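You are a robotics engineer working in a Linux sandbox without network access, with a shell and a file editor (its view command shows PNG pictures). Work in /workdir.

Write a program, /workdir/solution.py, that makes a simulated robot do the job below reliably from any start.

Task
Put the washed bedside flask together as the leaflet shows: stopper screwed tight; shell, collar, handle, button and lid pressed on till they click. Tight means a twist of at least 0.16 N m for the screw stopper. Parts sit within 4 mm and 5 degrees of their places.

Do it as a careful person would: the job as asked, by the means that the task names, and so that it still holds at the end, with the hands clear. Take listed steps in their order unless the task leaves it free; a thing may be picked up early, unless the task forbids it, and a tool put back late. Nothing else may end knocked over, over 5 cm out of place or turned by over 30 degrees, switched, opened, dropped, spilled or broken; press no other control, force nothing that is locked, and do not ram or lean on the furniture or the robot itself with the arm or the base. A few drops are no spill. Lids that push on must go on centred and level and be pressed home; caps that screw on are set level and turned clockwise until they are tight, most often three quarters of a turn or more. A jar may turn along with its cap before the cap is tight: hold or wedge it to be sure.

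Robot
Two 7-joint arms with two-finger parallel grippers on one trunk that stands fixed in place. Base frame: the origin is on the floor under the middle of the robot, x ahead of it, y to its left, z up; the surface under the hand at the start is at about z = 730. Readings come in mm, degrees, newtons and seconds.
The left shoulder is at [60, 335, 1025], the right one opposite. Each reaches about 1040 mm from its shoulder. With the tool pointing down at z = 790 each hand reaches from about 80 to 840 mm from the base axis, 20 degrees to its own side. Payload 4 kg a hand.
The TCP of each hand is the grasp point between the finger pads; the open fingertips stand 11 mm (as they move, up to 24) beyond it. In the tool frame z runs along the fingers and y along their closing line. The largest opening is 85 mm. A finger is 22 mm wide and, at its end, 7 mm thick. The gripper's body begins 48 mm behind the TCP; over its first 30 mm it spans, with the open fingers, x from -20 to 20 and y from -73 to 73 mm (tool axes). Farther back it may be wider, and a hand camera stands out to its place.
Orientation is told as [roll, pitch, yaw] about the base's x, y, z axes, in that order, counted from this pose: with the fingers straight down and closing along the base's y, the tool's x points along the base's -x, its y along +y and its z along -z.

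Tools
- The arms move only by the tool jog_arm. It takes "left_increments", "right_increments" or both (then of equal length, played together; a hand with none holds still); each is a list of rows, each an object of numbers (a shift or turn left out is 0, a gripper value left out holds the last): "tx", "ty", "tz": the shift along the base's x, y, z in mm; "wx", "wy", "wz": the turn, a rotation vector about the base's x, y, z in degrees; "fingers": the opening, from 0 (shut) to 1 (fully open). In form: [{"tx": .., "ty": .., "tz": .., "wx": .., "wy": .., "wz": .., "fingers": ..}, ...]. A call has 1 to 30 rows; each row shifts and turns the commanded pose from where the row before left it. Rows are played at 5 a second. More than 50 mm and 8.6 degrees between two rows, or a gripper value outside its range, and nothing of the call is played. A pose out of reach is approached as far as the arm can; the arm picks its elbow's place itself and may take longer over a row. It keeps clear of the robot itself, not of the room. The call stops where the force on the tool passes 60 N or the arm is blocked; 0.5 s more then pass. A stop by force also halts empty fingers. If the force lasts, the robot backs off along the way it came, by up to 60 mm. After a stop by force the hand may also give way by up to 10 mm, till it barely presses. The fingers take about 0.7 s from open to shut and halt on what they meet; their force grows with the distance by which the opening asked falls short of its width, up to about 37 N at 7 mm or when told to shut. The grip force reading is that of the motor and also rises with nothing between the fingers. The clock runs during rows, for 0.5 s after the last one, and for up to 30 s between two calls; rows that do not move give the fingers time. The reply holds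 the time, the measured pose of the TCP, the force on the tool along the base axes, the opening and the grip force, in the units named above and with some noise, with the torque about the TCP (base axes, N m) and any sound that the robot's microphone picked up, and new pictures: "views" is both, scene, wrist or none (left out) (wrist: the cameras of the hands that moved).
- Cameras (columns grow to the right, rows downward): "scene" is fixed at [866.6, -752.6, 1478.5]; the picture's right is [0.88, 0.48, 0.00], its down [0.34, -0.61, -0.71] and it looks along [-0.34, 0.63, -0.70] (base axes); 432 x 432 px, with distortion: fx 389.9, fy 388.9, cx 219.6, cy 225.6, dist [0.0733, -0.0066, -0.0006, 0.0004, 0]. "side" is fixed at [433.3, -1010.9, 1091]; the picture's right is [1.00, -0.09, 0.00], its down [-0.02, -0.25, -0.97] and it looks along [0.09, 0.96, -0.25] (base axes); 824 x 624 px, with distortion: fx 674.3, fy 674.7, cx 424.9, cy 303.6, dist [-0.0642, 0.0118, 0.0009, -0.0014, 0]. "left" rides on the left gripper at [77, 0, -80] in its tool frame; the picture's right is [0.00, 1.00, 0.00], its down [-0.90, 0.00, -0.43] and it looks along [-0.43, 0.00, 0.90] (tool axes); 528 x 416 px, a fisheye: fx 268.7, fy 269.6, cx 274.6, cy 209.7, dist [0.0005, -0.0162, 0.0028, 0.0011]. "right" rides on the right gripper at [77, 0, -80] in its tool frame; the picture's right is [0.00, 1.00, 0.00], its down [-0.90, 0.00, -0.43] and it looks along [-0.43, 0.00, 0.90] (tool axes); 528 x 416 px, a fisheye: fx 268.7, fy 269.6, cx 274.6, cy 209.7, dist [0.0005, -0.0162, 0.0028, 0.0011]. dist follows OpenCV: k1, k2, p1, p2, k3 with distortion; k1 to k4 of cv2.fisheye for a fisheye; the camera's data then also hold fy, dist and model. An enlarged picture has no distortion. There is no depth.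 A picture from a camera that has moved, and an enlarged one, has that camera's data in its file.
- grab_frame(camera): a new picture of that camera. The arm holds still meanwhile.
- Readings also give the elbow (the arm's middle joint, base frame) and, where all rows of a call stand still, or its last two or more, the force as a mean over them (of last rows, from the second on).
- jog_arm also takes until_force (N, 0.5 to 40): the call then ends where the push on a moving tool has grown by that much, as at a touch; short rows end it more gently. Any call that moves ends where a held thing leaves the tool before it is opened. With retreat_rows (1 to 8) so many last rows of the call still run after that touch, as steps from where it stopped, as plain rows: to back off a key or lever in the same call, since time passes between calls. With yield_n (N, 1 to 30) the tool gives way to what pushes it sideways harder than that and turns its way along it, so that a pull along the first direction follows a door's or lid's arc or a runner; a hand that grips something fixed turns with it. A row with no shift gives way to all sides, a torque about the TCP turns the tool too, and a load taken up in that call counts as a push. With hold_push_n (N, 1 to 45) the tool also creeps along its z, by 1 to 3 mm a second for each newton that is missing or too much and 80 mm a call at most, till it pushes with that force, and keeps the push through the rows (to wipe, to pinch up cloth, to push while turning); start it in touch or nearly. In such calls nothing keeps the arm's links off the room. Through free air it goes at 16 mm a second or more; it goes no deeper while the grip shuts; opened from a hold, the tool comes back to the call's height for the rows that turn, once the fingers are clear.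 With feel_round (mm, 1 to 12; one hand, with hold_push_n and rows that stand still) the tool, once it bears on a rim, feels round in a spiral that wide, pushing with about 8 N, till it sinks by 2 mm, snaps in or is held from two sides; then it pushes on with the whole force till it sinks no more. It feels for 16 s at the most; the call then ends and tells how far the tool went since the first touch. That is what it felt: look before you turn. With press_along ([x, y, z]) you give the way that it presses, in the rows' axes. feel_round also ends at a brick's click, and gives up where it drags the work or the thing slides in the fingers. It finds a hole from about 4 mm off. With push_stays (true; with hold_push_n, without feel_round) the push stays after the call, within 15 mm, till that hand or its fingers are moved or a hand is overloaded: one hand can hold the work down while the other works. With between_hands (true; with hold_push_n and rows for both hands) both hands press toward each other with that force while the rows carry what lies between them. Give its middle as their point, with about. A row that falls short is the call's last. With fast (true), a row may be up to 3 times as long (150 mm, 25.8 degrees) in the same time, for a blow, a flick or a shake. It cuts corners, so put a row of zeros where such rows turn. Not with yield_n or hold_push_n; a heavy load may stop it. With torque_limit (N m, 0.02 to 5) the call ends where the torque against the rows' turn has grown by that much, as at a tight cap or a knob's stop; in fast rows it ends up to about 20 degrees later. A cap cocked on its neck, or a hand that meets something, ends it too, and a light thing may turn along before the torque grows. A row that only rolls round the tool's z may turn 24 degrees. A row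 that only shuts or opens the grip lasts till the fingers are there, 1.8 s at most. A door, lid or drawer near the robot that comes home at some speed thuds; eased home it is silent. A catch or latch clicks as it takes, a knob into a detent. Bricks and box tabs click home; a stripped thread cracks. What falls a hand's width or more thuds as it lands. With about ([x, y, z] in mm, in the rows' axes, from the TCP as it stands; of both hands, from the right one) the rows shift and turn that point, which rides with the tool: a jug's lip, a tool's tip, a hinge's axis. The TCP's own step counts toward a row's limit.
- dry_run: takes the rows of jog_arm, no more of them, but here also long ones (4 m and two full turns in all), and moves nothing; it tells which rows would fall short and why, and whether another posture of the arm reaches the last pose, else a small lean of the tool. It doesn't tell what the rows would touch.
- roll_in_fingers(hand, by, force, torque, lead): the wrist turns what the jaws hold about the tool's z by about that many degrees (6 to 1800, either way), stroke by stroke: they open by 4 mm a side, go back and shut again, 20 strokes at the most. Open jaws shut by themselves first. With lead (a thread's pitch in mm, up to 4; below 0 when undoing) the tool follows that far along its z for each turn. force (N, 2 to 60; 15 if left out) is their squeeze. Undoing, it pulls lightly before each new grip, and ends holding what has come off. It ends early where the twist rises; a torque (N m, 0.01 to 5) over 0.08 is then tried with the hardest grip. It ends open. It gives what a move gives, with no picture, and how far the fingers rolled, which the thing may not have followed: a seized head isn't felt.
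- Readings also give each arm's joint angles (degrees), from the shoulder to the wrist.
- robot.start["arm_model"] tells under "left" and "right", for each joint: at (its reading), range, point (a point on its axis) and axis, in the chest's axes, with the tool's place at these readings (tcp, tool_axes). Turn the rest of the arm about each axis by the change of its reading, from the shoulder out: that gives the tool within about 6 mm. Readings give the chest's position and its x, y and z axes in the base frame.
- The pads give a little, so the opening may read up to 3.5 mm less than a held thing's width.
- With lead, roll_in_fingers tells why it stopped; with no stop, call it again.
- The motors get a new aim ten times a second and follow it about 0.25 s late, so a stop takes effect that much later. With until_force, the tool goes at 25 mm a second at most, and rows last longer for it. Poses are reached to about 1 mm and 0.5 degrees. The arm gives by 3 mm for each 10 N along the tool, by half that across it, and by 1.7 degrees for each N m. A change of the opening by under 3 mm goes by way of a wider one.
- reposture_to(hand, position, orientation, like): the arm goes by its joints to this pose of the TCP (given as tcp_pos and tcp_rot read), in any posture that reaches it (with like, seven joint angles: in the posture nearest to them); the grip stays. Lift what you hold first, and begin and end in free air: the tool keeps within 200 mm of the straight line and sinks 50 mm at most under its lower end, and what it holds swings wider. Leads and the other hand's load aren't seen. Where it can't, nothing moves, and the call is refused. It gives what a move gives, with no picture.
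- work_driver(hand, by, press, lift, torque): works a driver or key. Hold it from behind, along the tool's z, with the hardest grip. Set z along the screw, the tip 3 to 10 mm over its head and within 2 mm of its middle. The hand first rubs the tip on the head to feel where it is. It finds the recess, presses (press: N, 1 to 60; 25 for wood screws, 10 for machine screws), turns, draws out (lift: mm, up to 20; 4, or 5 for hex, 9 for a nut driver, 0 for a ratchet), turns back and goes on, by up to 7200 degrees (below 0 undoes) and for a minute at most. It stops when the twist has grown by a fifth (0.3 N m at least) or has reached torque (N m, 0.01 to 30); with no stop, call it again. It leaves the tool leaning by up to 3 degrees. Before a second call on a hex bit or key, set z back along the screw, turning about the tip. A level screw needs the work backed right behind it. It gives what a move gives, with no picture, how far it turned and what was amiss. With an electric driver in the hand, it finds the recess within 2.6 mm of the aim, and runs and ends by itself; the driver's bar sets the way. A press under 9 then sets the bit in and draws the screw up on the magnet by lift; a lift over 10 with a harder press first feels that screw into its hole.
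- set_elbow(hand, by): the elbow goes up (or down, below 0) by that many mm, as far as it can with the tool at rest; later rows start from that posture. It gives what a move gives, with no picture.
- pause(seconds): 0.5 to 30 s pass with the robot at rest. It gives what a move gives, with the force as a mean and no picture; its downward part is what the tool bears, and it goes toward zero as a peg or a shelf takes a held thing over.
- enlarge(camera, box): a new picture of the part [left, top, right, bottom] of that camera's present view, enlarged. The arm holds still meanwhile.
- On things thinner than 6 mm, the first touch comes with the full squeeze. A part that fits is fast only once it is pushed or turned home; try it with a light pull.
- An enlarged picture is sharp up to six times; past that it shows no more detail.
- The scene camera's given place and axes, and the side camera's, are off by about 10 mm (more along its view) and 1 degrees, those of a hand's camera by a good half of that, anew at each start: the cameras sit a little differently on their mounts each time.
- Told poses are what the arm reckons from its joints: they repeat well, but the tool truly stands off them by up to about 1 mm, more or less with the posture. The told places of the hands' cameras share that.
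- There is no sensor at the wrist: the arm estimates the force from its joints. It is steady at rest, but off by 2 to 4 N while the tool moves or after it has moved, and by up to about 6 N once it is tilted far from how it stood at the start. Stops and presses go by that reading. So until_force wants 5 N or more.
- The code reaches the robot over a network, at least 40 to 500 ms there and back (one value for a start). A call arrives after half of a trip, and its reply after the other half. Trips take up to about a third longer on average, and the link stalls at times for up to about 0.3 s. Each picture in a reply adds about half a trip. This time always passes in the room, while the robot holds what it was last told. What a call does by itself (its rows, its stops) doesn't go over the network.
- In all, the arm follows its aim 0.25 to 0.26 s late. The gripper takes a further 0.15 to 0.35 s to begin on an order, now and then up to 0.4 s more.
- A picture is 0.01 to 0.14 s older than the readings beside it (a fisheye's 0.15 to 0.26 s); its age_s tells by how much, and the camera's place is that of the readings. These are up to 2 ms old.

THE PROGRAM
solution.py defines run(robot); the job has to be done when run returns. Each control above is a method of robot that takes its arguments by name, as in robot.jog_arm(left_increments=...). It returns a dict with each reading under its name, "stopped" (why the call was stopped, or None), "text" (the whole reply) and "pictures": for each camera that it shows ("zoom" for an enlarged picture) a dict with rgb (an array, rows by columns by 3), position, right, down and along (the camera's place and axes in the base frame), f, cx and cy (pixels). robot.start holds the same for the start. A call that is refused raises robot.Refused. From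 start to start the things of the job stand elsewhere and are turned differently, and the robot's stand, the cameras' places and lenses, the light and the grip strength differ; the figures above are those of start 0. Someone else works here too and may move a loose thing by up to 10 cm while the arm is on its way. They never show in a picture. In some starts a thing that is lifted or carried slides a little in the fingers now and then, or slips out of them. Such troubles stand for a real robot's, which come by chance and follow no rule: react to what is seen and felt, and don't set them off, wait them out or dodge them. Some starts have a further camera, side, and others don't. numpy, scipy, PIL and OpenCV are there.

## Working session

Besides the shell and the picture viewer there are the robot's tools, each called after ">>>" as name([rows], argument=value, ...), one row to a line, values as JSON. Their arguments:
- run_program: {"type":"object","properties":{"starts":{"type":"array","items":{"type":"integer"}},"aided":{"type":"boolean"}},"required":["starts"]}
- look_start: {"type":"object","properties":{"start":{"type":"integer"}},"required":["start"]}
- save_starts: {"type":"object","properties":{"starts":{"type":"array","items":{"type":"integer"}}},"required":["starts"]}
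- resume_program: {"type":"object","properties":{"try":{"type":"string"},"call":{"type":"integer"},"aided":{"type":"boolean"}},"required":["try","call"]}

Start 0 reads:
t: 0.0
left_tcp_pos: [518.9, 161.2, 970.8]
left_tcp_rot: [0.0, 0.1, 0.0]
left_contact_force: [0.0, 0.0, 0.0]
left_ft_torque: [0.0, 0.0, 0.0]
left_opening: 85.3
left_grip_force: 0.0
left_joint angles: [-1.9, 32.8, -36.5, 82.8, 19.9, 71.1, 143.2]
left_elbow: [283.8, 344.1, 1381.0]
right_tcp_pos: [511.2, -185.9, 999.7]
right_tcp_rot: [0.0, -0.1, 0.0]
right_contact_force: [0.0, 0.0, 0.0]
right_ft_torque: [0.0, 0.0, 0.0]
right_opening: 85.3
right_grip_force: 0.0
right_joint angles: [-10.5, 31.7, -46.5, 82.6, 23.2, 75.5, 142.5]
right_elbow: [272.0, -377.0, 1385.1]
chest position: [-0.2, -0.0, 1024.9]
chest axes: [[1.0, 0.0, 0.0], [0.0, 1.0, 0.0], [0.0, 0.0, 1.0]]
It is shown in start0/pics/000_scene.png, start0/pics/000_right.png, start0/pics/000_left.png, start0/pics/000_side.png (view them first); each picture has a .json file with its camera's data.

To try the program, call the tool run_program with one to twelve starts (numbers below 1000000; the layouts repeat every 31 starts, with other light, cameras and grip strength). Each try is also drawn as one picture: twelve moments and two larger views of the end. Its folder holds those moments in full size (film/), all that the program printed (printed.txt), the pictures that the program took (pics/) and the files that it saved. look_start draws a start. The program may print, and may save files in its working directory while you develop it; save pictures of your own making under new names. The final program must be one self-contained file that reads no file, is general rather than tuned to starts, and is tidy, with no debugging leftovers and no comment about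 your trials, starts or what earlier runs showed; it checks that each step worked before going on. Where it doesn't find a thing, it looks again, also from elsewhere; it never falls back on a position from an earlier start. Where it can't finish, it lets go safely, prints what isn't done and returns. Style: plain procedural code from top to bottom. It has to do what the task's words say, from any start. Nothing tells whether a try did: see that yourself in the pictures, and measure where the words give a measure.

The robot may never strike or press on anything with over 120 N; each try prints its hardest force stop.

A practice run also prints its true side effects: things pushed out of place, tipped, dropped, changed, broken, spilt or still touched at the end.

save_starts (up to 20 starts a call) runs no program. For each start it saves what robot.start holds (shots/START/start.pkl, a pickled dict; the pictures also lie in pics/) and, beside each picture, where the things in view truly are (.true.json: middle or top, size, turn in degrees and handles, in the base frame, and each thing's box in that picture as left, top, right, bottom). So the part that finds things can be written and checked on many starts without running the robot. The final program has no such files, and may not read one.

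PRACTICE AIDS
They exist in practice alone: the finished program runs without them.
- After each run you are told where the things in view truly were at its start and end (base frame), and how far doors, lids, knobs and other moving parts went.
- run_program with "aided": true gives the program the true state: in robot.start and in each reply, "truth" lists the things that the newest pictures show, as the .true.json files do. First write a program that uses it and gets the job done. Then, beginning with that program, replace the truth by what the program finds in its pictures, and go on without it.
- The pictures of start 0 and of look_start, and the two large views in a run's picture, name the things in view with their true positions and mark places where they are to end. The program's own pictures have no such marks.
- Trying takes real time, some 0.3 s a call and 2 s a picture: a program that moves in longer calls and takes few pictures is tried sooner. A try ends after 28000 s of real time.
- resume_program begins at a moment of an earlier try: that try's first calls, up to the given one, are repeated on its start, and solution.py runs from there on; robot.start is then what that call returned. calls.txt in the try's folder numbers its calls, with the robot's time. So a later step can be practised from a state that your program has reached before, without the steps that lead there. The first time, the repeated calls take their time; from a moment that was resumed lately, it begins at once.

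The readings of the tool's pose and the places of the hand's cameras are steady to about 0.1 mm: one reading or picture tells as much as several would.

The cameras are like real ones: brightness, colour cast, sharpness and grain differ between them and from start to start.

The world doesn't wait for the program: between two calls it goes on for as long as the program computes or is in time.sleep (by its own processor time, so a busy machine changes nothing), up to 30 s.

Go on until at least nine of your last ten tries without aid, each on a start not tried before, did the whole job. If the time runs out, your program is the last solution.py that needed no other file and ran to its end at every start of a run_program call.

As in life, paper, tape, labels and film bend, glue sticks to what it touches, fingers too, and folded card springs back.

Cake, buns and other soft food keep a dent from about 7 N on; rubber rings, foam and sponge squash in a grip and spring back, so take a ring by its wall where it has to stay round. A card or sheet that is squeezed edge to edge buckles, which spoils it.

```bash
cd /workdir; ls -laR . | head -50; for f in start0/pics/*.json; do echo $f; cat $f; echo; done; nproc; free -g; python3 -V
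```

```text
.:
total 16
drwxr-xr-x  4 agent agent 4096 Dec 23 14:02 .
drwxr-xr-x 22 root  root  4096 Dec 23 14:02 ..
drwxr-xr-x  2 agent agent 4096 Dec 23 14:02 pics
drwxr-xr-x  3 agent agent 4096 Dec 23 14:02 start0

./pics:
total 8
drwxr-xr-x 2 agent agent 4096 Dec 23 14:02 .
drwxr-xr-x 4 agent agent 4096 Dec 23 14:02 ..

./start0:
total 12
drwxr-xr-x 3 agent agent 4096 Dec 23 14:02 .
drwxr-xr-x 4 agent agent 4096 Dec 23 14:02 ..
drwxr-xr-x 2 agent agent 4096 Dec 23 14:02 pics

./start0/pics:
total 1644
drwxr-xr-x 2 agent agent   4096 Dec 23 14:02 .
drwxr-xr-x 3 agent agent   4096 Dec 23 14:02 ..
-rw-r--r-- 1 agent agent    270 Jan  1  1970 000_left.json
-rw-r--r-- 1 agent agent 312657 Jan  1  1970 000_left.png
-rw-r--r-- 1 agent agent    272 Jan  1  1970 000_right.json
-rw-r--r-- 1 agent agent 360724 Jan  1  1970 000_right.png
-rw-r--r-- 1 agent agent    275 Jan  1  1970 000_scene.json
-rw-r--r-- 1 agent agent 260061 Jan  1  1970 000_scene.png
-rw-r--r-- 1 agent agent    275 Jan  1  1970 000_side.json
-rw-r--r-- 1 agent agent 712887 Jan  1  1970 000_side.png
start0/pics/000_left.json
{"position": [441.8, 160.8, 1050.4], "right": [0.0001, 1.0, -0.0002], "down": [0.9037, 0.0001, 0.4282], "along": [0.4282, -0.0002, -0.9037], "f": 268.7, "cx": 274.6, "cy": 209.7, "fy": 269.6, "dist": [0.0005, -0.0162, 0.0028, 0.0011], "model": "fisheye", "age_s": 0.204}
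start0/pics/000_right.json
{"position": [433.9, -185.9, 1080.3], "right": [0.0011, 1.0, -0.0004], "down": [0.9027, -0.0008, 0.4302], "along": [0.4303, -0.0008, -0.9027], "f": 268.7, "cx": 274.6, "cy": 209.7, "fy": 269.6, "dist": [0.0005, -0.0162, 0.0028, 0.0011], "model": "fisheye", "age_s": 0.177}
start0/pics/000_scene.json
{"position": [866.6, -752.6, 1478.5], "right": [0.8771, 0.4804, 0.0], "down": [0.3362, -0.6138, -0.7143], "along": [-0.3431, 0.6265, -0.6998], "f": 389.9, "cx": 219.6, "cy": 225.6, "fy": 388.9, "dist": [0.0733, -0.0066, -0.0006, 0.0004, 0], "model": "radial", "age_s": 0.098}
start0/pics/000_side.json
{"position": [433.3, -1010.9, 1091.0], "right": [0.9957, -0.0923, 0.0], "down": [-0.0235, -0.2536, -0.967], "along": [0.0892, 0.9629, -0.2547], "f": 674.3, "cx": 424.9, "cy": 303.6, "fy": 674.7, "dist": [-0.0642, 0.0118, 0.0009, -0.0014, 0], "model": "radial", "age_s": 0.11}
2
               total        used        free      shared  buff/cache   available
Mem:               3           0           3           0           0           3
Swap:              0           0           0
Python 3.13.15
```

View /workdir/start0/pics/000_scene.png

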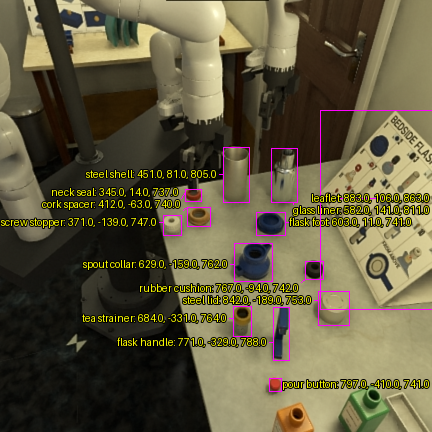

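View /workdir/start0/pics/000_right.png

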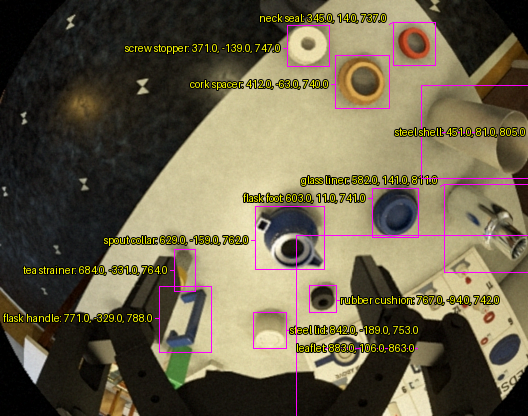

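View /workdir/start0/pics/000_left.png

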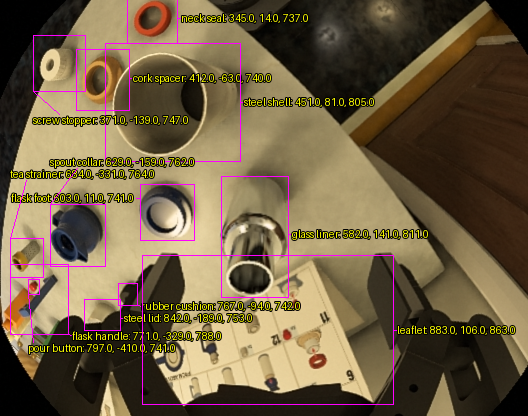

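View /workdir/start0/pics/000_side.png

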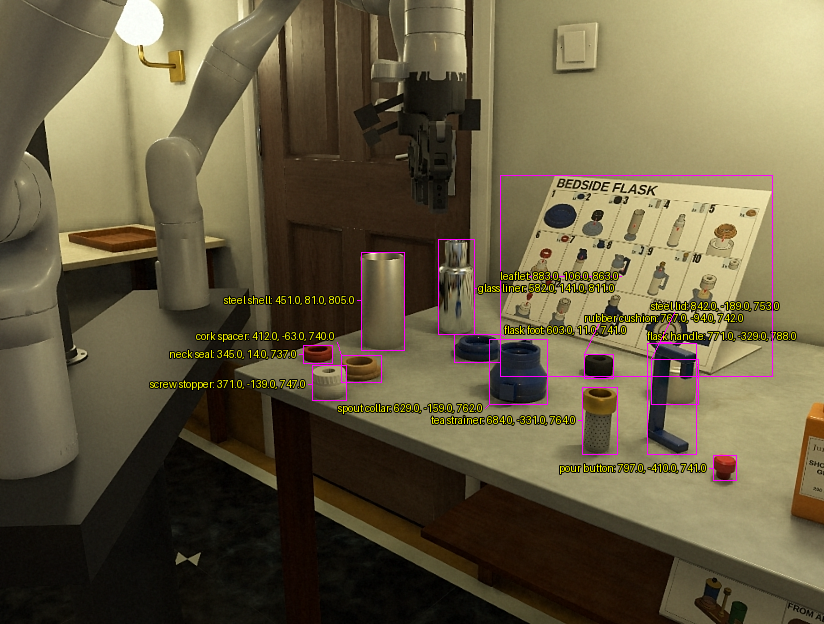

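>>> save_starts(starts=[0,1,2,3,4,5,6,7,8,9,10,11,12,13,14,15,16,17,18,19])

```text
shots/0: start.pkl, pics/000_scene.true.json, pics/000_right.true.json, pics/000_left.true.json, pics/000_side.true.json
shots/1: start.pkl, pics/000_scene.true.json, pics/000_right.true.json, pics/000_left.true.json, pics/000_side.true.json
shots/2: start.pkl, pics/000_scene.true.json, pics/000_right.true.json, pics/000_left.true.json, pics/000_side.true.json
shots/3: start.pkl, pics/000_scene.true.json, pics/000_right.true.json, pics/000_left.true.json, pics/000_side.true.json
shots/4: start.pkl, pics/000_scene.true.json, pics/000_right.true.json, pics/000_left.true.json, pics/000_side.true.json
shots/5: start.pkl, pics/000_scene.true.json, pics/000_right.true.json, pics/000_left.true.json, pics/000_side.true.json
shots/6: start.pkl, pics/000_scene.true.json, pics/000_right.true.json, pics/000_left.true.json, pics/000_side.true.json
shots/7: start.pkl, pics/000_scene.true.json, pics/000_right.true.json, pics/000_left.true.json, pics/000_side.true.json
shots/8: start.pkl, pics/000_scene.true.json, pics/000_right.true.json, pics/000_left.true.json, pics/000_side.true.json
shots/9: start.pkl, pics/000_scene.true.json, pics/000_right.true.json, pics/000_left.true.json, pics/000_side.true.json
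shots/10: start.pkl, pics/000_scene.true.json, pics/000_right.true.json, pics/000_left.true.json, pics/000_side.true.json
shots/11: start.pkl, pics/000_scene.true.json, pics/000_right.true.json, pics/000_left.true.json, pics/000_side.true.json
shots/12: start.pkl, pics/000_scene.true.json, pics/000_right.true.json, pics/000_left.true.json, pics/000_side.true.json
shots/13: start.pkl, pics/000_scene.true.json, pics/000_right.true.json, pics/000_left.true.json, pics/000_side.true.json
shots/14: start.pkl, pics/000_scene.true.json, pics/000_right.true.json, pics/000_left.true.json, pics/000_side.true.json
shots/15: start.pkl, pics/000_scene.true.json, pics/000_right.true.json, pics/000_left.true.json, pics/000_side.true.json
shots/16: start.pkl, pics/000_scene.true.json, pics/000_right.true.json, pics/000_left.true.json, pics/000_side.true.json
shots/17: start.pkl, pics/000_scene.true.json, pics/000_right.true.json, pics/000_left.true.json, pics/000_side.true.json
shots/18: start.pkl, pics/000_scene.true.json, pics/000_right.true.json, pics/000_left.true.json, pics/000_side.true.json
shots/19: start.pkl, pics/000_scene.true.json, pics/000_right.true.json, pics/000_left.true.json, pics/000_side.true.json
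```

```bash
cd /workdir; ls -R shots/0; cat shots/0/pics/*scene.true.json; python3 -c "
import pickle
d=pickle.load(open('shots/0/start.pkl','rb'))
for k,v in d.items():
    if k=='pictures':
        for c,p in v.items(): print(c,{a:(b if a!='rgb' else b.shape) for a,b in p.items()})
    else: print(k,v)
"; pip list 2>/dev/null; which gcc g++ cc clang
```

```text
shots/0:
pics
start.pkl

shots/0/pics:
000_left.json
000_left.png
000_left.true.json
000_right.json
000_right.png
000_right.true.json
000_scene.json
000_scene.png
000_scene.true.json
000_side.json
000_side.png
000_side.true.json
{"time_s": 0.0, "things": [{"name": "flask foot", "centre": [603.0, 11.0, 741.0], "size": [78.0, 78.0, 23.0], "yaw": -55.0, "tilt": 0, "foot_top_z": [730.0, 753.0], "box": [256, 212, 285, 235]}, {"name": "rubber cushion", "centre": [767.0, -94.0, 742.0], "size": [42.0, 42.0, 24.0], "yaw": -24.0, "tilt": 0, "foot_top_z": [730.0, 754.0], "box": [305, 261, 323, 279]}, {"name": "glass liner", "centre": [582.0, 141.0, 811.0], "size": [64.0, 64.0, 163.0], "yaw": -177.0, "tilt": 0, "foot_top_z": [730.0, 893.0], "box": [271, 148, 297, 202]}, {"name": "cork spacer", "centre": [412.0, -63.0, 740.0], "size": [66.0, 66.0, 20.0], "yaw": 27.0, "tilt": 0, "foot_top_z": [730.0, 750.0], "box": [187, 207, 210, 226]}, {"name": "neck seal", "centre": [345.0, 14.0, 737.0], "size": [46.0, 46.0, 15.0], "yaw": -108.0, "tilt": 0, "foot_top_z": [730.0, 745.0], "box": [185, 189, 201, 201]}, {"name": "tea strainer", "centre": [684.0, -331.0, 764.0], "size": [38.0, 38.0, 68.0], "yaw": 74.0, "tilt": 0, "foot_top_z": [730.0, 798.0], "box": [233, 306, 251, 336]}, {"name": "steel shell", "centre": [451.0, 81.0, 805.0], "size": [72.0, 72.0, 150.0], "yaw": -143.0, "tilt": 0, "foot_top_z": [730.0, 880.0], "box": [223, 147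, 249, 202]}, {"name": "spout collar", "centre": [629.0, -159.0, 762.0], "size": [100.0, 79.0, 64.0], "yaw": -119.0, "tilt": 0, "foot_top_z": [730.0, 794.0], "box": [234, 243, 272, 281]}, {"name": "flask handle", "centre": [771.0, -329.0, 788.0], "size": [50.0, 18.0, 117.0], "yaw": 112.0, "tilt": 0, "foot_top_z": [730.0, 847.0], "box": [273, 307, 289, 360]}, {"name": "screw stopper", "centre": [371.0, -139.0, 747.0], "size": [46.0, 46.0, 34.0], "yaw": 52.0, "tilt": 0, "foot_top_z": [730.0, 764.0], "box": [163, 215, 181, 235]}, {"name": "pour button", "centre": [797.0, -410.0, 741.0], "size": [22.0, 22.0, 22.0], "yaw": -94.0, "tilt": 0, "foot_top_z": [730.0, 752.0], "box": [269, 378, 281, 391]}, {"name": "steel lid", "centre": [842.0, -189.0, 753.0], "size": [58.0, 58.0, 47.0], "yaw": -145.0, "tilt": 0, "foot_top_z": [730.0, 777.0], "box": [318, 291, 349, 325]}, {"name": "leaflet", "centre": [883.0, 106.0, 863.0], "size": [420.0, 193.0, 265.0], "yaw": -53.0, "tilt": 0, "foot_top_z": [730.0, 995.0], "box": [320, 110, 447, 309]}]}stopped None
text t: 0.0
left_tcp_pos: [518.9, 161.2, 970.8]
left_tcp_rot: [0.0, 0.1, 0.0]
left_contact_force: [0.0, 0.0, 0.0]
left_ft_torque: [0.0, 0.0, 0.0]
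left_opening: 85.3
left_grip_force: 0.0
left_joint angles: [-1.9, 32.8, -36.5, 82.8, 19.9, 71.1, 143.2]
left_elbow: [283.8, 344.1, 1381.0]
right_tcp_pos: [511.2, -185.9, 999.7]
right_tcp_rot: [0.0, -0.1, 0.0]
right_contact_force: [0.0, 0.0, 0.0]
right_ft_torque: [0.0, 0.0, 0.0]
right_opening: 85.3
right_grip_force: 0.0
right_joint angles: [-10.5, 31.7, -46.5, 82.6, 23.2, 75.5, 142.5]
right_elbow: [272.0, -377.0, 1385.1]
chest position: [-0.2, -0.0, 1024.9]
chest axes: [[1.0, 0.0, 0.0], [0.0, 1.0, 0.0], [0.0, 0.0, 1.0]]
t 0.0
left_tcp_pos [518.9, 161.2, 970.8]
left_tcp_rot [0.0, 0.1, 0.0]
left_contact_force [0.0, 0.0, 0.0]
left_ft_torque [0.0, 0.0, 0.0]
left_opening 85.3
left_grip_force 0.0
left_joint angles [-1.9, 32.8, -36.5, 82.8, 19.9, 71.1, 143.2]
left_elbow [283.8, 344.1, 1381.0]
right_tcp_pos [511.2, -185.9, 999.7]
right_tcp_rot [0.0, -0.1, 0.0]
right_contact_force [0.0, 0.0, 0.0]
right_ft_torque [0.0, 0.0, 0.0]
right_opening 85.3
right_grip_force 0.0
right_joint angles [-10.5, 31.7, -46.5, 82.6, 23.2, 75.5, 142.5]
right_elbow [272.0, -377.0, 1385.1]
chest position [-0.2, -0.0, 1024.9]
chest axes [[1.0, 0.0, 0.0], [0.0, 1.0, 0.0], [0.0, 0.0, 1.0]]
scene {'position': array([ 866.6, -752.6, 1478.5]), 'right': array([0.8771, 0.4804, 0.    ]), 'down': array([ 0.3362, -0.6138, -0.7143]), 'along': array([-0.3431,  0.6265, -0.6998]), 'f': 389.9, 'cx': 219.6, 'cy': 225.6, 'fy': 388.9, 'dist': array([ 0.0733, -0.0066, -0.0006,  0.0004,  0.    ]), 'model': 'radial', 'age_s': 0.098, 'rgb': (432, 432, 3)}
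right {'position': array([ 433.9, -185.9, 1080.3]), 'right': array([ 1.1e-03,  1.0e+00, -4.0e-04]), 'down': array([ 9.027e-01, -8.000e-04,  4.302e-01]), 'along': array([ 4.303e-01, -8.000e-04, -9.027e-01]), 'f': 268.7, 'cx': 274.6, 'cy': 209.7, 'fy': 269.6, 'dist': array([ 0.0005, -0.0162,  0.0028,  0.0011]), 'model': 'fisheye', 'age_s': 0.177, 'rgb': (416, 528, 3)}
left {'position': array([ 441.8,  160.8, 1050.4]), 'right': array([ 1.e-04,  1.e+00, -2.e-04]), 'down': array([9.037e-01, 1.000e-04, 4.282e-01]), 'along': array([ 4.282e-01, -2.000e-04, -9.037e-01]), 'f': 268.7, 'cx': 274.6, 'cy': 209.7, 'fy': 269.6, 'dist': array([ 0.0005, -0.0162,  0.0028,  0.0011]), 'model': 'fisheye', 'age_s': 0.204, 'rgb': (416, 528, 3)}
side {'position': array([  433.3, -1010.9,  1091. ]), 'right': array([ 0.9957, -0.0923,  0.    ]), 'down': array([-0.0235, -0.2536, -0.967 ]), 'along': array([ 0.0892,  0.9629, -0.2547]), 'f': 674.3, 'cx': 424.9, 'cy': 303.6, 'fy': 674.7, 'dist': array([-0.0642,  0.0118,  0.0009, -0.0014,  0.    ]), 'model': 'radial', 'age_s': 0.11, 'rgb': (624, 824, 3)}
arm_model {'left': {'at': [-1.88, 32.77, -36.49, 82.77, 19.9, 71.06, 143.24], 'range': [[-175.0, 175.0], [-126.0, 126.0], [-175.0, 175.0], [2.0, 145.0], [-175.0, 175.0], [-117.0, 117.0], [-175.0, 175.0]], 'point': [[60.0, 330.0, -128.4], [59.8, 335.4, 0.0], [173.4, 345.5, 176.9], [284.2, 344.0, 355.8], [439.1, 220.9, 290.0], [519.3, 160.9, 255.5], [519.0, 160.9, 88.0]], 'axis': [[0.0, 0.0, -1.0], [-0.0328, 0.9995, 0.0], [0.541, 0.0178, 0.8408], [0.4734, 0.8199, -0.3219], [0.7577, -0.5654, -0.3258], [0.5981, 0.8015, 0.0], [-0.0011, 0.0008, -1.0]], 'slides': [False, False, False, False, False, False, False], 'tcp': [518.9, 161.0, -54.0], 'tool_axes': [[-1.0, -0.0004, 0.0011], [-0.0004, 1.0, 0.0008], [-0.0011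, 0.0008, -1.0]]}, 'right': {'at': [-10.48, 31.74, -46.51, 82.56, 23.24, 75.51, 142.47], 'range': [[-175.0, 175.0], [-126.0, 126.0], [-175.0, 175.0], [2.0, 145.0], [-175.0, 175.0], [-117.0, 117.0], [-175.0, 175.0]], 'point': [[60.0, -330.0, -128.4], [59.0, -335.3, 0.0], [166.7, -361.7, 178.9], [272.4, -376.8, 360.3], [429.6, -248.9, 310.8], [510.9, -186.3, 284.5], [511.0, -186.1, 117.0]], 'axis': [[0.0, 0.0, 1.0], [0.1819, 0.9833, 0.0], [-0.5173, 0.0957, -0.8505], [-0.4815, 0.789, 0.3816], [-0.7686, -0.5894, 0.2488], [-0.6086, 0.7934, -0.0006], [-0.0015, -0.0004, 1.0]], 'slides': [False, False, False, False, False, False, False], 'tcp': [511.2, -186.1, -25.0], 'tool_axes': [[-1.0, 0.0006, -0.0015], [0.0006, 1.0, 0.0004], [0.0015, 0.0004, -1.0]]}}which: no gcc in (/usr/local/sbin:/usr/local/bin:/usr/sbin:/usr/bin:/sbin:/bin)
which: no g++ in (/usr/local/sbin:/usr/local/bin:/usr/sbin:/usr/bin:/sbin:/bin)
which: no cc in (/usr/local/sbin:/usr/local/bin:/usr/sbin:/usr/bin:/sbin:/bin)
which: no clang in (/usr/local/sbin:/usr/local/bin:/usr/sbin:/usr/bin:/sbin:/bin)
```

>>> save_starts(starts=[20,21,22,23,24,25,26,27,28,29,30])

```text
shots/20: start.pkl, pics/000_scene.true.json, pics/000_right.true.json, pics/000_left.true.json, pics/000_side.true.json
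shots/21: start.pkl, pics/000_scene.true.json, pics/000_right.true.json, pics/000_left.true.json, pics/000_side.true.json
shots/22: start.pkl, pics/000_scene.true.json, pics/000_right.true.json, pics/000_left.true.json, pics/000_side.true.json
shots/23: start.pkl, pics/000_scene.true.json, pics/000_right.true.json, pics/000_left.true.json, pics/000_side.true.json
shots/24: start.pkl, pics/000_scene.true.json, pics/000_right.true.json, pics/000_left.true.json, pics/000_side.true.json
shots/25: start.pkl, pics/000_scene.true.json, pics/000_right.true.json, pics/000_left.true.json, pics/000_side.true.json
shots/26: start.pkl, pics/000_scene.true.json, pics/000_right.true.json, pics/000_left.true.json, pics/000_side.true.json
shots/27: start.pkl, pics/000_scene.true.json, pics/000_right.true.json, pics/000_left.true.json, pics/000_side.true.json
shots/28: start.pkl, pics/000_scene.true.json, pics/000_right.true.json, pics/000_left.true.json, pics/000_side.true.json
shots/29: start.pkl, pics/000_scene.true.json, pics/000_right.true.json, pics/000_left.true.json, pics/000_side.true.json
shots/30: start.pkl, pics/000_scene.true.json, pics/000_right.true.json, pics/000_left.true.json, pics/000_side.true.json
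```

```bash
cd /workdir; python3 -c "
import pkgutil; print([m.name for m in pkgutil.iter_modules() if 'site-packages' in str(m.module_finder)])
import cv2, numpy, scipy; print(cv2.__version__, numpy.__version__, scipy.__version__)
import json,glob,pickle
for s in range(31):
    T={}
    for f in glob.glob(f'shots/{s}/pics/*.true.json'):
        for t in json.load(open(f))['things']: T[t['name']]=t
    d=pickle.load(open(f'shots/{s}/start.pkl','rb'))
    print('---',s,list(d['pictures']),d['left_tcp_pos'],d['right_tcp_pos'],d['pictures']['scene']['position'],d['chest position'])
    if s<6:
      for n,t in T.items(): print('  ',n,t['centre'],t['size'],t['yaw'],t['tilt'],t['foot_top_z'])
"; lscpu | head -30
```

```text
['OpenGL', 'PIL', 'absl', 'etils', 'fsspec', 'glfw', 'importlib_resources', 'mujoco', 'numpy', 'scipy', 'typing_extensions', 'zipp']
4.12.0 2.3.5 1.16.1
--- 0 ['scene', 'right', 'left', 'side'] [518.9, 161.2, 970.8] [511.2, -185.9, 999.7] [ 866.6 -752.6 1478.5] [-0.2, -0.0, 1024.9]
   flask foot [603.0, 11.0, 741.0] [78.0, 78.0, 23.0] -55.0 0 [730.0, 753.0]
   rubber cushion [767.0, -94.0, 742.0] [42.0, 42.0, 24.0] -24.0 0 [730.0, 754.0]
   glass liner [582.0, 141.0, 811.0] [64.0, 64.0, 163.0] -177.0 0 [730.0, 893.0]
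   cork spacer [412.0, -63.0, 740.0] [66.0, 66.0, 20.0] 27.0 0 [730.0, 750.0]
   neck seal [345.0, 14.0, 737.0] [46.0, 46.0, 15.0] -108.0 0 [730.0, 745.0]
   tea strainer [684.0, -331.0, 764.0] [38.0, 38.0, 68.0] 74.0 0 [730.0, 798.0]
   steel shell [451.0, 81.0, 805.0] [72.0, 72.0, 150.0] -143.0 0 [730.0, 880.0]
   spout collar [629.0, -159.0, 762.0] [100.0, 79.0, 64.0] -119.0 0 [730.0, 794.0]
   flask handle [771.0, -329.0, 788.0] [50.0, 18.0, 117.0] 112.0 0 [730.0, 847.0]
   screw stopper [371.0, -139.0, 747.0] [46.0, 46.0, 34.0] 52.0 0 [730.0, 764.0]
   pour button [797.0, -410.0, 741.0] [22.0, 22.0, 22.0] -94.0 0 [730.0, 752.0]
   steel lid [842.0, -189.0, 753.0] [58.0, 58.0, 47.0] -145.0 0 [730.0, 777.0]
   leaflet [883.0, 106.0, 863.0] [420.0, 193.0, 265.0] -53.0 0 [730.0, 995.0]
--- 1 ['scene', 'right', 'left', 'side'] [448.9, 99.3, 1065.2] [473.4, -267.2, 1069.8] [ -56.3  149.1 1399.9] [-0.1, 0.0, 1024.7]
   flask foot [565.0, 37.0, 741.0] [78.0, 78.0, 23.0] -175.0 0 [730.0, 753.0]
   rubber cushion [601.0, 151.0, 742.0] [42.0, 42.0, 24.0] 59.0 0 [730.0, 754.0]
   glass liner [480.0, -188.0, 811.0] [64.0, 64.0, 163.0] 25.0 0 [730.0, 893.0]
   cork spacer [605.0, -177.0, 740.0] [66.0, 66.0, 20.0] 55.0 0 [730.0, 750.0]
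   neck seal [271.0, -4.0, 737.0] [46.0, 46.0, 15.0] 100.0 0 [730.0, 745.0]
   tea strainer [840.0, -101.0, 764.0] [38.0, 38.0, 68.0] 37.0 0 [730.0, 798.0]
   steel shell [376.0, -38.0, 805.0] [72.0, 72.0, 150.0] 36.0 0 [730.0, 880.0]
   spout collar [694.0, -325.0, 762.0] [100.0, 79.0, 64.0] 109.0 0 [730.0, 794.0]
   flask handle [549.0, -107.0, 788.0] [50.0, 18.0, 117.0] 46.0 0 [730.0, 847.0]
   screw stopper [731.0, -192.0, 747.0] [46.0, 46.0, 34.0] -24.0 0 [730.0, 764.0]
   pour button [444.0, 33.0, 741.0] [22.0, 22.0, 22.0] -69.0 0 [730.0, 752.0]
   steel lid [814.0, -390.0, 753.0] [58.0, 58.0, 47.0] 68.0 0 [730.0, 777.0]
--- 2 ['scene', 'right', 'left', 'side'] [554.6, 293.0, 989.1] [514.4, -175.2, 1035.2] [  39.9  230.5 1512.9] [-0.0, 0.1, 1024.9]
   flask foot [672.0, 104.0, 741.0] [78.0, 78.0, 23.0] -106.0 0 [730.0, 753.0]
   rubber cushion [519.0, 279.0, 742.0] [42.0, 42.0, 24.0] -172.0 0 [730.0, 754.0]
   glass liner [629.0, -80.0, 811.0] [64.0, 64.0, 163.0] 25.0 0 [730.0, 893.0]
   cork spacer [518.0, -23.0, 740.0] [66.0, 66.0, 20.0] 6.0 0 [730.0, 750.0]
   neck seal [371.0, 124.0, 737.0] [46.0, 46.0, 15.0] 63.0 0 [730.0, 745.0]
   tea strainer [910.0, 0.0, 764.0] [38.0, 38.0, 68.0] -152.0 0 [730.0, 798.0]
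   steel shell [441.0, 186.0, 805.0] [72.0, 72.0, 150.0] -126.0 0 [730.0, 880.0]
   spout collar [773.0, -36.0, 762.0] [100.0, 79.0, 64.0] 36.0 0 [730.0, 794.0]
   flask handle [864.0, -158.0, 788.0] [50.0, 18.0, 117.0] -18.0 0 [730.0, 847.0]
   screw stopper [609.0, -253.0, 747.0] [46.0, 46.0, 34.0] 8.0 0 [730.0, 764.0]
   pour button [596.0, 14.0, 741.0] [22.0, 22.0, 22.0] -85.0 0 [730.0, 752.0]
   steel lid [676.0, -184.0, 753.0] [58.0, 58.0, 47.0] 26.0 0 [730.0, 777.0]
   leaflet [807.0, 282.0, 863.0] [420.0, 193.0, 265.0] -41.0 0 [730.0, 995.0]Traceback (most recent call last):
  File "<string>", line 12, in <module>
    for n,t in T.items(): print('  ',n,t['centre'],t['size'],t['yaw'],t['tilt'],t['foot_top_z'])
                                                   ~^^^^^^^^
KeyError: 'size'
bash: lscpu: command not found
```

```bash
cd /workdir; cat > solution.py <<'EOF'
import numpy as np
def run(robot):
    print(robot.start.get('truth'))
    for box in ([500,170,780,380],[520,185,660,285],[630,190,770,290],[500,230,640,340],[610,240,760,370],[495,280,620,350]):
        r=robot.enlarge(camera='side',box=box)
        print(r['text'], {k:(v if k!='rgb' else v.shape) for k,v in r['pictures']['zoom'].items()})
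    for box in ([290,330,400,410],[340,230,500,360],[440,320,560,410],[560,340,720,460],[680,430,760,490]):
        r=robot.enlarge(camera='side',box=box)
    for box in ([275,10,445,115],[240,180,430,280],[150,240,350,370]):
        r=robot.enlarge(camera='right',box=box)
        print(r['text'], {k:(v if k!='rgb' else v.shape) for k,v in r['pictures']['zoom'].items()})
EOF
```

```text
(no output)
```

>>> run_program(starts=[0], aided=true)

```text
start 0: the program ran to its end; ended at 3 s after 14 calls; force stops 0; side effects: none; picture: runs/003_start0/film.png
truly, at the start (base frame, mm): flask foot middle [603.0, 11.0, 741.0], turned -55.0 degrees; rubber cushion middle [767.0, -94.0, 742.0], turned -24.0 degrees; glass liner middle [582.0, 141.0, 811.0], turned -177.0 degrees; cork spacer middle [412.0, -63.0, 740.0], turned 27.0 degrees; neck seal middle [345.0, 14.0, 737.0], turned -108.0 degrees; tea strainer middle [684.0, -331.0, 764.0], turned 74.0 degrees; steel shell middle [451.0, 81.0, 805.0], turned -143.0 degrees; spout collar middle [629.0, -159.0, 762.0], turned -119.0 degrees; flask handle middle [771.0, -329.0, 788.0], turned 112.0 degrees; screw stopper middle [371.0, -139.0, 747.0], turned 52.0 degrees; pour button middle [797.0, -410.0, 741.0], turned -94.0 degrees; steel lid middle [842.0, -189.0, 753.0], turned -145.0 degrees; leaflet middle [883.0, 106.0, 863.0], turned -53.0 degrees
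truly, at the end (base frame, mm): flask foot middle [603.0, 11.0, 741.0], turned -55.0 degrees; rubber cushion middle [767.0, -94.0, 742.0], turned -24.0 degrees; glass liner middle [582.0, 141.0, 811.0], turned -177.0 degrees; cork spacer middle [412.0, -63.0, 740.0], turned 27.0 degrees; neck seal middle [345.0, 14.0, 737.0], turned -108.0 degrees; tea strainer middle [684.0, -331.0, 764.0], turned 74.0 degrees; steel shell middle [451.0, 81.0, 805.0], turned -143.0 degrees; spout collar middle [629.0, -159.0, 762.0], turned -119.0 degrees; flask handle middle [771.0, -329.0, 788.0], turned 112.0 degrees; screw stopper middle [371.0, -139.0, 747.0], turned 52.0 degrees; pour button middle [797.0, -410.0, 741.0], turned -94.0 degrees; steel lid middle [842.0, -189.0, 753.0], turned -145.0 degrees; leaflet middle [883.0, 106.0, 863.0], turned -53.0 degrees
}
5.78 times; it has an f, cx and cy of its own {'position': array([  433.3, -1010.9,  1091. ]), 'right': array([ 0.9957, -0.0923,  0.    ]), 'down': array([-0.0235, -0.2536, -0.967 ]), 'along': array([ 0.0892,  0.9629, -0.2547]), 'f': 3894.5, 'cx': -550.2, 'cy': 713.0, 'age_s': 0.09, 'rgb': (626, 824, 3)}
5.65 times; it has an f, cx and cy of its own {'position': array([  433.3, -1010.9,  1091. ]), 'right': array([ 0.9957, -0.0923,  0.    ]), 'down': array([-0.0235, -0.2536, -0.967 ]), 'along': array([ 0.0892,  0.9629, -0.2547]), 'f': 3809.8, 'cx': -1167.6, 'cy': 679.6, 'age_s': 0.094, 'rgb': (626, 824, 3)}
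5.65 times; it has an f, cx and cy of its own {'position': array([  433.3, -1010.9,  1091. ]), 'right': array([ 0.9957, -0.0923,  0.    ]), 'down': array([-0.0235, -0.2536, -0.967 ]), 'along': array([ 0.0892,  0.9629, -0.2547]), 'f': 3807.6, 'cx': -413.1, 'cy': 419.2, 'age_s': 0.108, 'rgb': (626, 824, 3)}
4.73 times; it has an f, cx and cy of its own {'position': array([  433.3, -1010.9,  1091. ]), 'right': array([ 0.9957, -0.0923,  0.    ]), 'down': array([-0.0235, -0.2536, -0.967 ]), 'along': array([ 0.0892,  0.9629, -0.2547]), 'f': 3190.7, 'cx': -836.4, 'cy': 307.0, 'age_s': 0.079, 'rgb': (626, 824, 3)}
6.53 times; it has an f, cx and cy of its own {'position': array([  433.3, -1010.9,  1091. ]), 'right': array([ 0.9957, -0.0923,  0.    ]), 'down': array([-0.0235, -0.2536, -0.967 ]), 'along': array([ 0.0892,  0.9629, -0.2547]), 'f': 4402.6, 'cx': -458.6, 'cy': 238.2, 'age_s': 0.082, 'rgb': (626, 824, 3)}
2.00 times; it has an f, cx and cy of its own {'position': array([ 433.9, -185.9, 1080.3]), 'right': array([ 1.e-03,  1.e+00, -3.e-04]), 'down': array([ 9.027e-01, -8.000e-04,  4.302e-01]), 'along': array([ 4.302e-01, -7.000e-04, -9.027e-01]), 'f': 537.9, 'cx': -1.0, 'cy': 671.2, 'age_s': 0.182, 'rgb': (528, 528, 3)}
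2.44 times; it has an f, cx and cy of its own {'position': array([ 433.9, -185.9, 1080.3]), 'right': array([ 1.1e-03,  1.0e+00, -3.0e-04]), 'down': array([ 9.027e-01, -8.000e-04,  4.303e-01]), 'along': array([ 4.303e-01, -7.000e-04, -9.027e-01]), 'f': 655.4, 'cx': 86.7, 'cy': 205.4, 'age_s': 0.185, 'rgb': (528, 528, 3)}
2.15 times; it has an f, cx and cy of its own {'position': array([ 433.9, -185.9, 1080.3]), 'right': array([ 1.1e-03,  1.0e+00, -3.0e-04]), 'down': array([ 9.027e-01, -8.000e-04,  4.303e-01]), 'along': array([ 4.303e-01, -7.000e-04, -9.027e-01]), 'f': 578.7, 'cx': 336.3, 'cy': 15.3, 'age_s': 0.166, 'rgb': (528, 528, 3)}
```

```bash
cd /workdir; ls -R runs/003_start0; cat runs/003_start0/calls.txt; head -c 2500 runs/003_start0/printed.txt
```

```text
runs/003_start0:
calls.txt
film
film.png
pics
printed.txt
solution.py

runs/003_start0/film:
00_0s.png
01_0s.png
02_0s.png
03_0s.png
04_0s.png
05_0s.png
06_3s.png
07_3s.png
08_3s.png
09_3s.png
10_3s.png
11_3s.png

runs/003_start0/pics:
000_left.json
000_left.png
000_right.json
000_right.png
000_scene.json
000_scene.png
000_side.json
000_side.png
001_zoom.json
001_zoom.png
002_zoom.json
002_zoom.png
003_zoom.json
003_zoom.png
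004_zoom.json
004_zoom.png
005_zoom.json
005_zoom.png
006_zoom.json
006_zoom.png
007_zoom.json
007_zoom.png
008_zoom.json
008_zoom.png
009_zoom.json
009_zoom.png
010_zoom.json
010_zoom.png
011_zoom.json
011_zoom.png
012_zoom.json
012_zoom.png
013_zoom.json
013_zoom.png
014_zoom.json
014_zoom.png
1 0.1 s enlarge
2 0.3 s enlarge
3 0.5 s enlarge
4 0.6 s enlarge
5 0.9 s enlarge
6 1.1 s enlarge
7 1.2 s enlarge
8 1.4 s enlarge
9 1.6 s enlarge
10 1.8 s enlarge
11 1.9 s enlarge
12 2.1 s enlarge
13 2.3 s enlarge
14 2.5 s enlarge
[{'name': 'flask foot', 'centre': [603.0, 11.0, 741.0], 'size': [78.0, 78.0, 23.0], 'yaw': -55.0, 'tilt': 0, 'foot_top_z': [730.0, 753.0]}, {'name': 'rubber cushion', 'centre': [767.0, -94.0, 742.0], 'size': [42.0, 42.0, 24.0], 'yaw': -24.0, 'tilt': 0, 'foot_top_z': [730.0, 754.0]}, {'name': 'glass liner', 'centre': [582.0, 141.0, 811.0], 'size': [64.0, 64.0, 163.0], 'yaw': -177.0, 'tilt': 0, 'foot_top_z': [730.0, 893.0]}, {'name': 'cork spacer', 'centre': [412.0, -63.0, 740.0], 'size': [66.0, 66.0, 20.0], 'yaw': 27.0, 'tilt': 0, 'foot_top_z': [730.0, 750.0]}, {'name': 'neck seal', 'centre': [345.0, 14.0, 737.0], 'size': [46.0, 46.0, 15.0], 'yaw': -108.0, 'tilt': 0, 'foot_top_z': [730.0, 745.0]}, {'name': 'tea strainer', 'centre': [684.0, -331.0, 764.0], 'size': [38.0, 38.0, 68.0], 'yaw': 74.0, 'tilt': 0, 'foot_top_z': [730.0, 798.0]}, {'name': 'steel shell', 'centre': [451.0, 81.0, 805.0], 'size': [72.0, 72.0, 150.0], 'yaw': -143.0, 'tilt': 0, 'foot_top_z': [730.0, 880.0]}, {'name': 'spout collar', 'centre': [629.0, -159.0, 762.0], 'size': [100.0, 79.0, 64.0], 'yaw': -119.0, 'tilt': 0, 'foot_top_z': [730.0, 794.0]}, {'name': 'flask handle', 'centre': [771.0, -329.0, 788.0], 'size': [50.0, 18.0, 117.0], 'yaw': 112.0, 'tilt': 0, 'foot_top_z': [730.0, 847.0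]}, {'name': 'screw stopper', 'centre': [371.0, -139.0, 747.0], 'size': [46.0, 46.0, 34.0], 'yaw': 52.0, 'tilt': 0, 'foot_top_z': [730.0, 764.0]}, {'name': 'pour button', 'centre': [797.0, -410.0, 741.0], 'size': [22.0, 22.0, 22.0], 'yaw': -94.0, 'tilt': 0, 'foot_top_z': [730.0, 752.0]}, {'name': 'steel lid', 'centre': [842.0, -189.0, 753.0], 'size': [58.0, 58.0, 47.0], 'yaw': -145.0, 'tilt': 0, 'foot_top_z': [730.0, 777.0]}, {'name': 'leaflet', 'centre': [883.0, 106.0, 863.0], 'size': [420.0, 193.0, 265.0], 'yaw': -53.0, 'tilt': 0, 'foot_top_z': [730.0, 995.0]}]
2.86 times; it has an f, cx and cy of its own {'position': array([  433.3, -1010.9,  1091. ]), 'right': array([ 0.9957, -0.0923,  0.    ]), 'down': array([-0.0235, -0.2536, -0.967 ]), 'along': array([ 0.0892,  0.9629, -0.2547]), 'f': 1928.2, 'cx': -215.1, 'cy': 397.4, 'age_s': 0.097, 'rgb': (626, 824, 3)}
5.78 times; it has an f, cx and cy of its own {'position': array([  433.3, -1010.9,  1091. ]), 'right': array([ 0.9957, -0.0923,  0.    ]), 'down': array([-0.0235, -0.2536, -0.967 ]), 'along': array([ 0.0892,  0.9629, -0.2547]), 'f': 3894.5, 'cx': -550.2, 'cy': 713.0, 'age_s': 0.09, 'rgb': (626, 824, 3)}
5.65 times; it has an f, cx and cy of its 
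```

View /workdir/runs/003_start0/film.png

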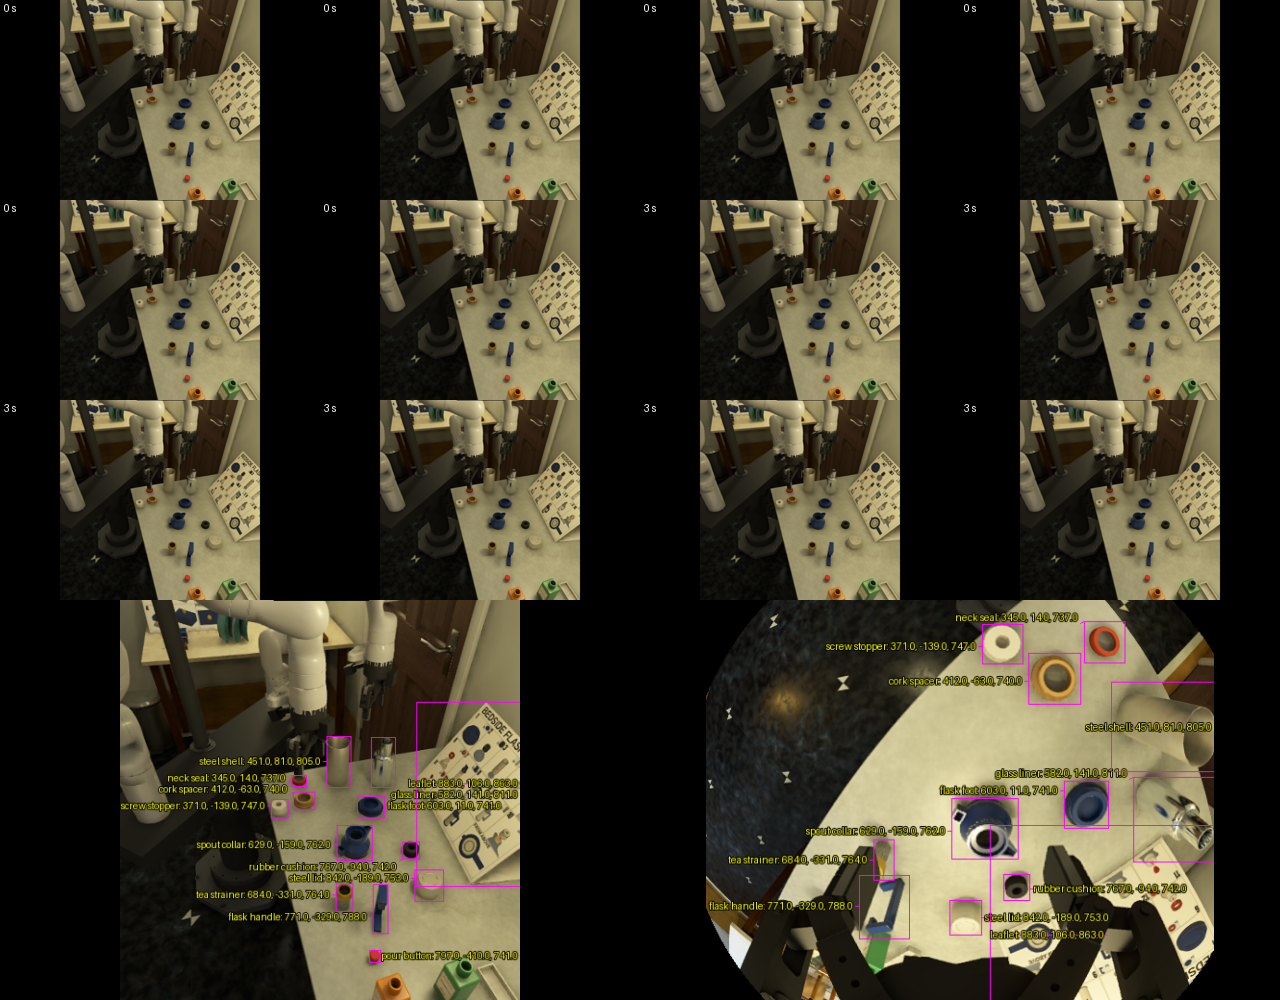

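View /workdir/runs/003_start0/pics/001_zoom.png

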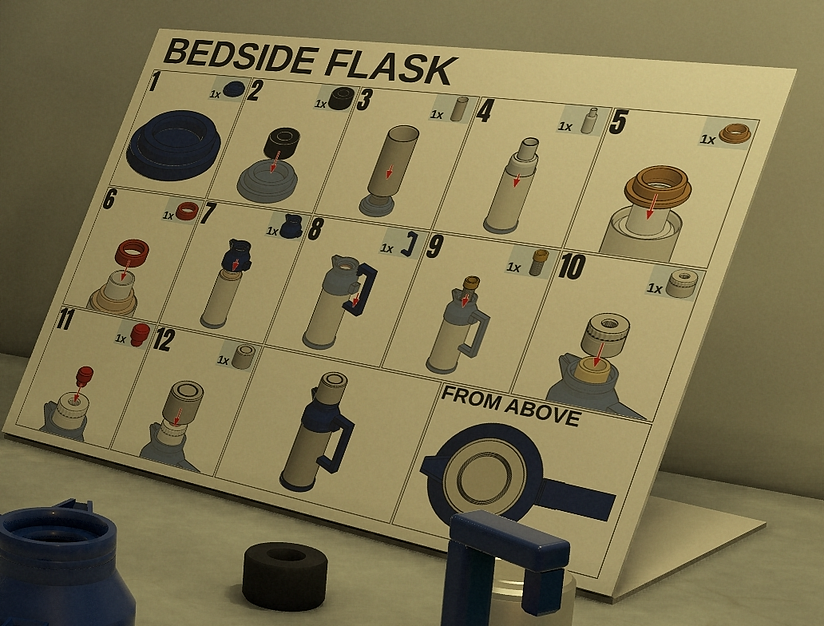

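```bash
cd /workdir; mkdir -p dev v; cat > dev/mont.py <<'EOF'
import sys, cv2, numpy as np
def mont(files,out,cols=2,w=None,label=True):
    ims=[cv2.imread(f) if isinstance(f,str) else f for f in files]
    if w: ims=[cv2.resize(i,(w,int(i.shape[0]*w/i.shape[1])),interpolation=cv2.INTER_AREA if w<i.shape[1] else cv2.INTER_CUBIC) for i in ims]
    H=max(i.shape[0] for i in ims);W=max(i.shape[1] for i in ims)
    rows=(len(ims)+cols-1)//cols
    M=np.zeros((rows*H,cols*W,3),np.uint8)
    for k,i in enumerate(ims):
        M[k//cols*H:k//cols*H+i.shape[0],k%cols*W:k%cols*W+i.shape[1]]=i
        if label and isinstance(files[k],str): cv2.putText(M,files[k].split('/')[-1][:-4],(k%cols*W+3,k//cols*H+14),0,0.45,(0,255,255),1)
    cv2.imwrite(out,M)
if __name__=='__main__':
    mont(sys.argv[4:],sys.argv[1],int(sys.argv[2]),int(sys.argv[3]) or None)
EOF
P=runs/003_start0/pics; python3 dev/mont.py v/a.png 2 0 $P/00{2,3,4,5}_zoom.png;  python3 dev/mont.py v/b.png 2 0 $P/0{07,08,09,10}_zoom.png
```

```text
(no output)
```

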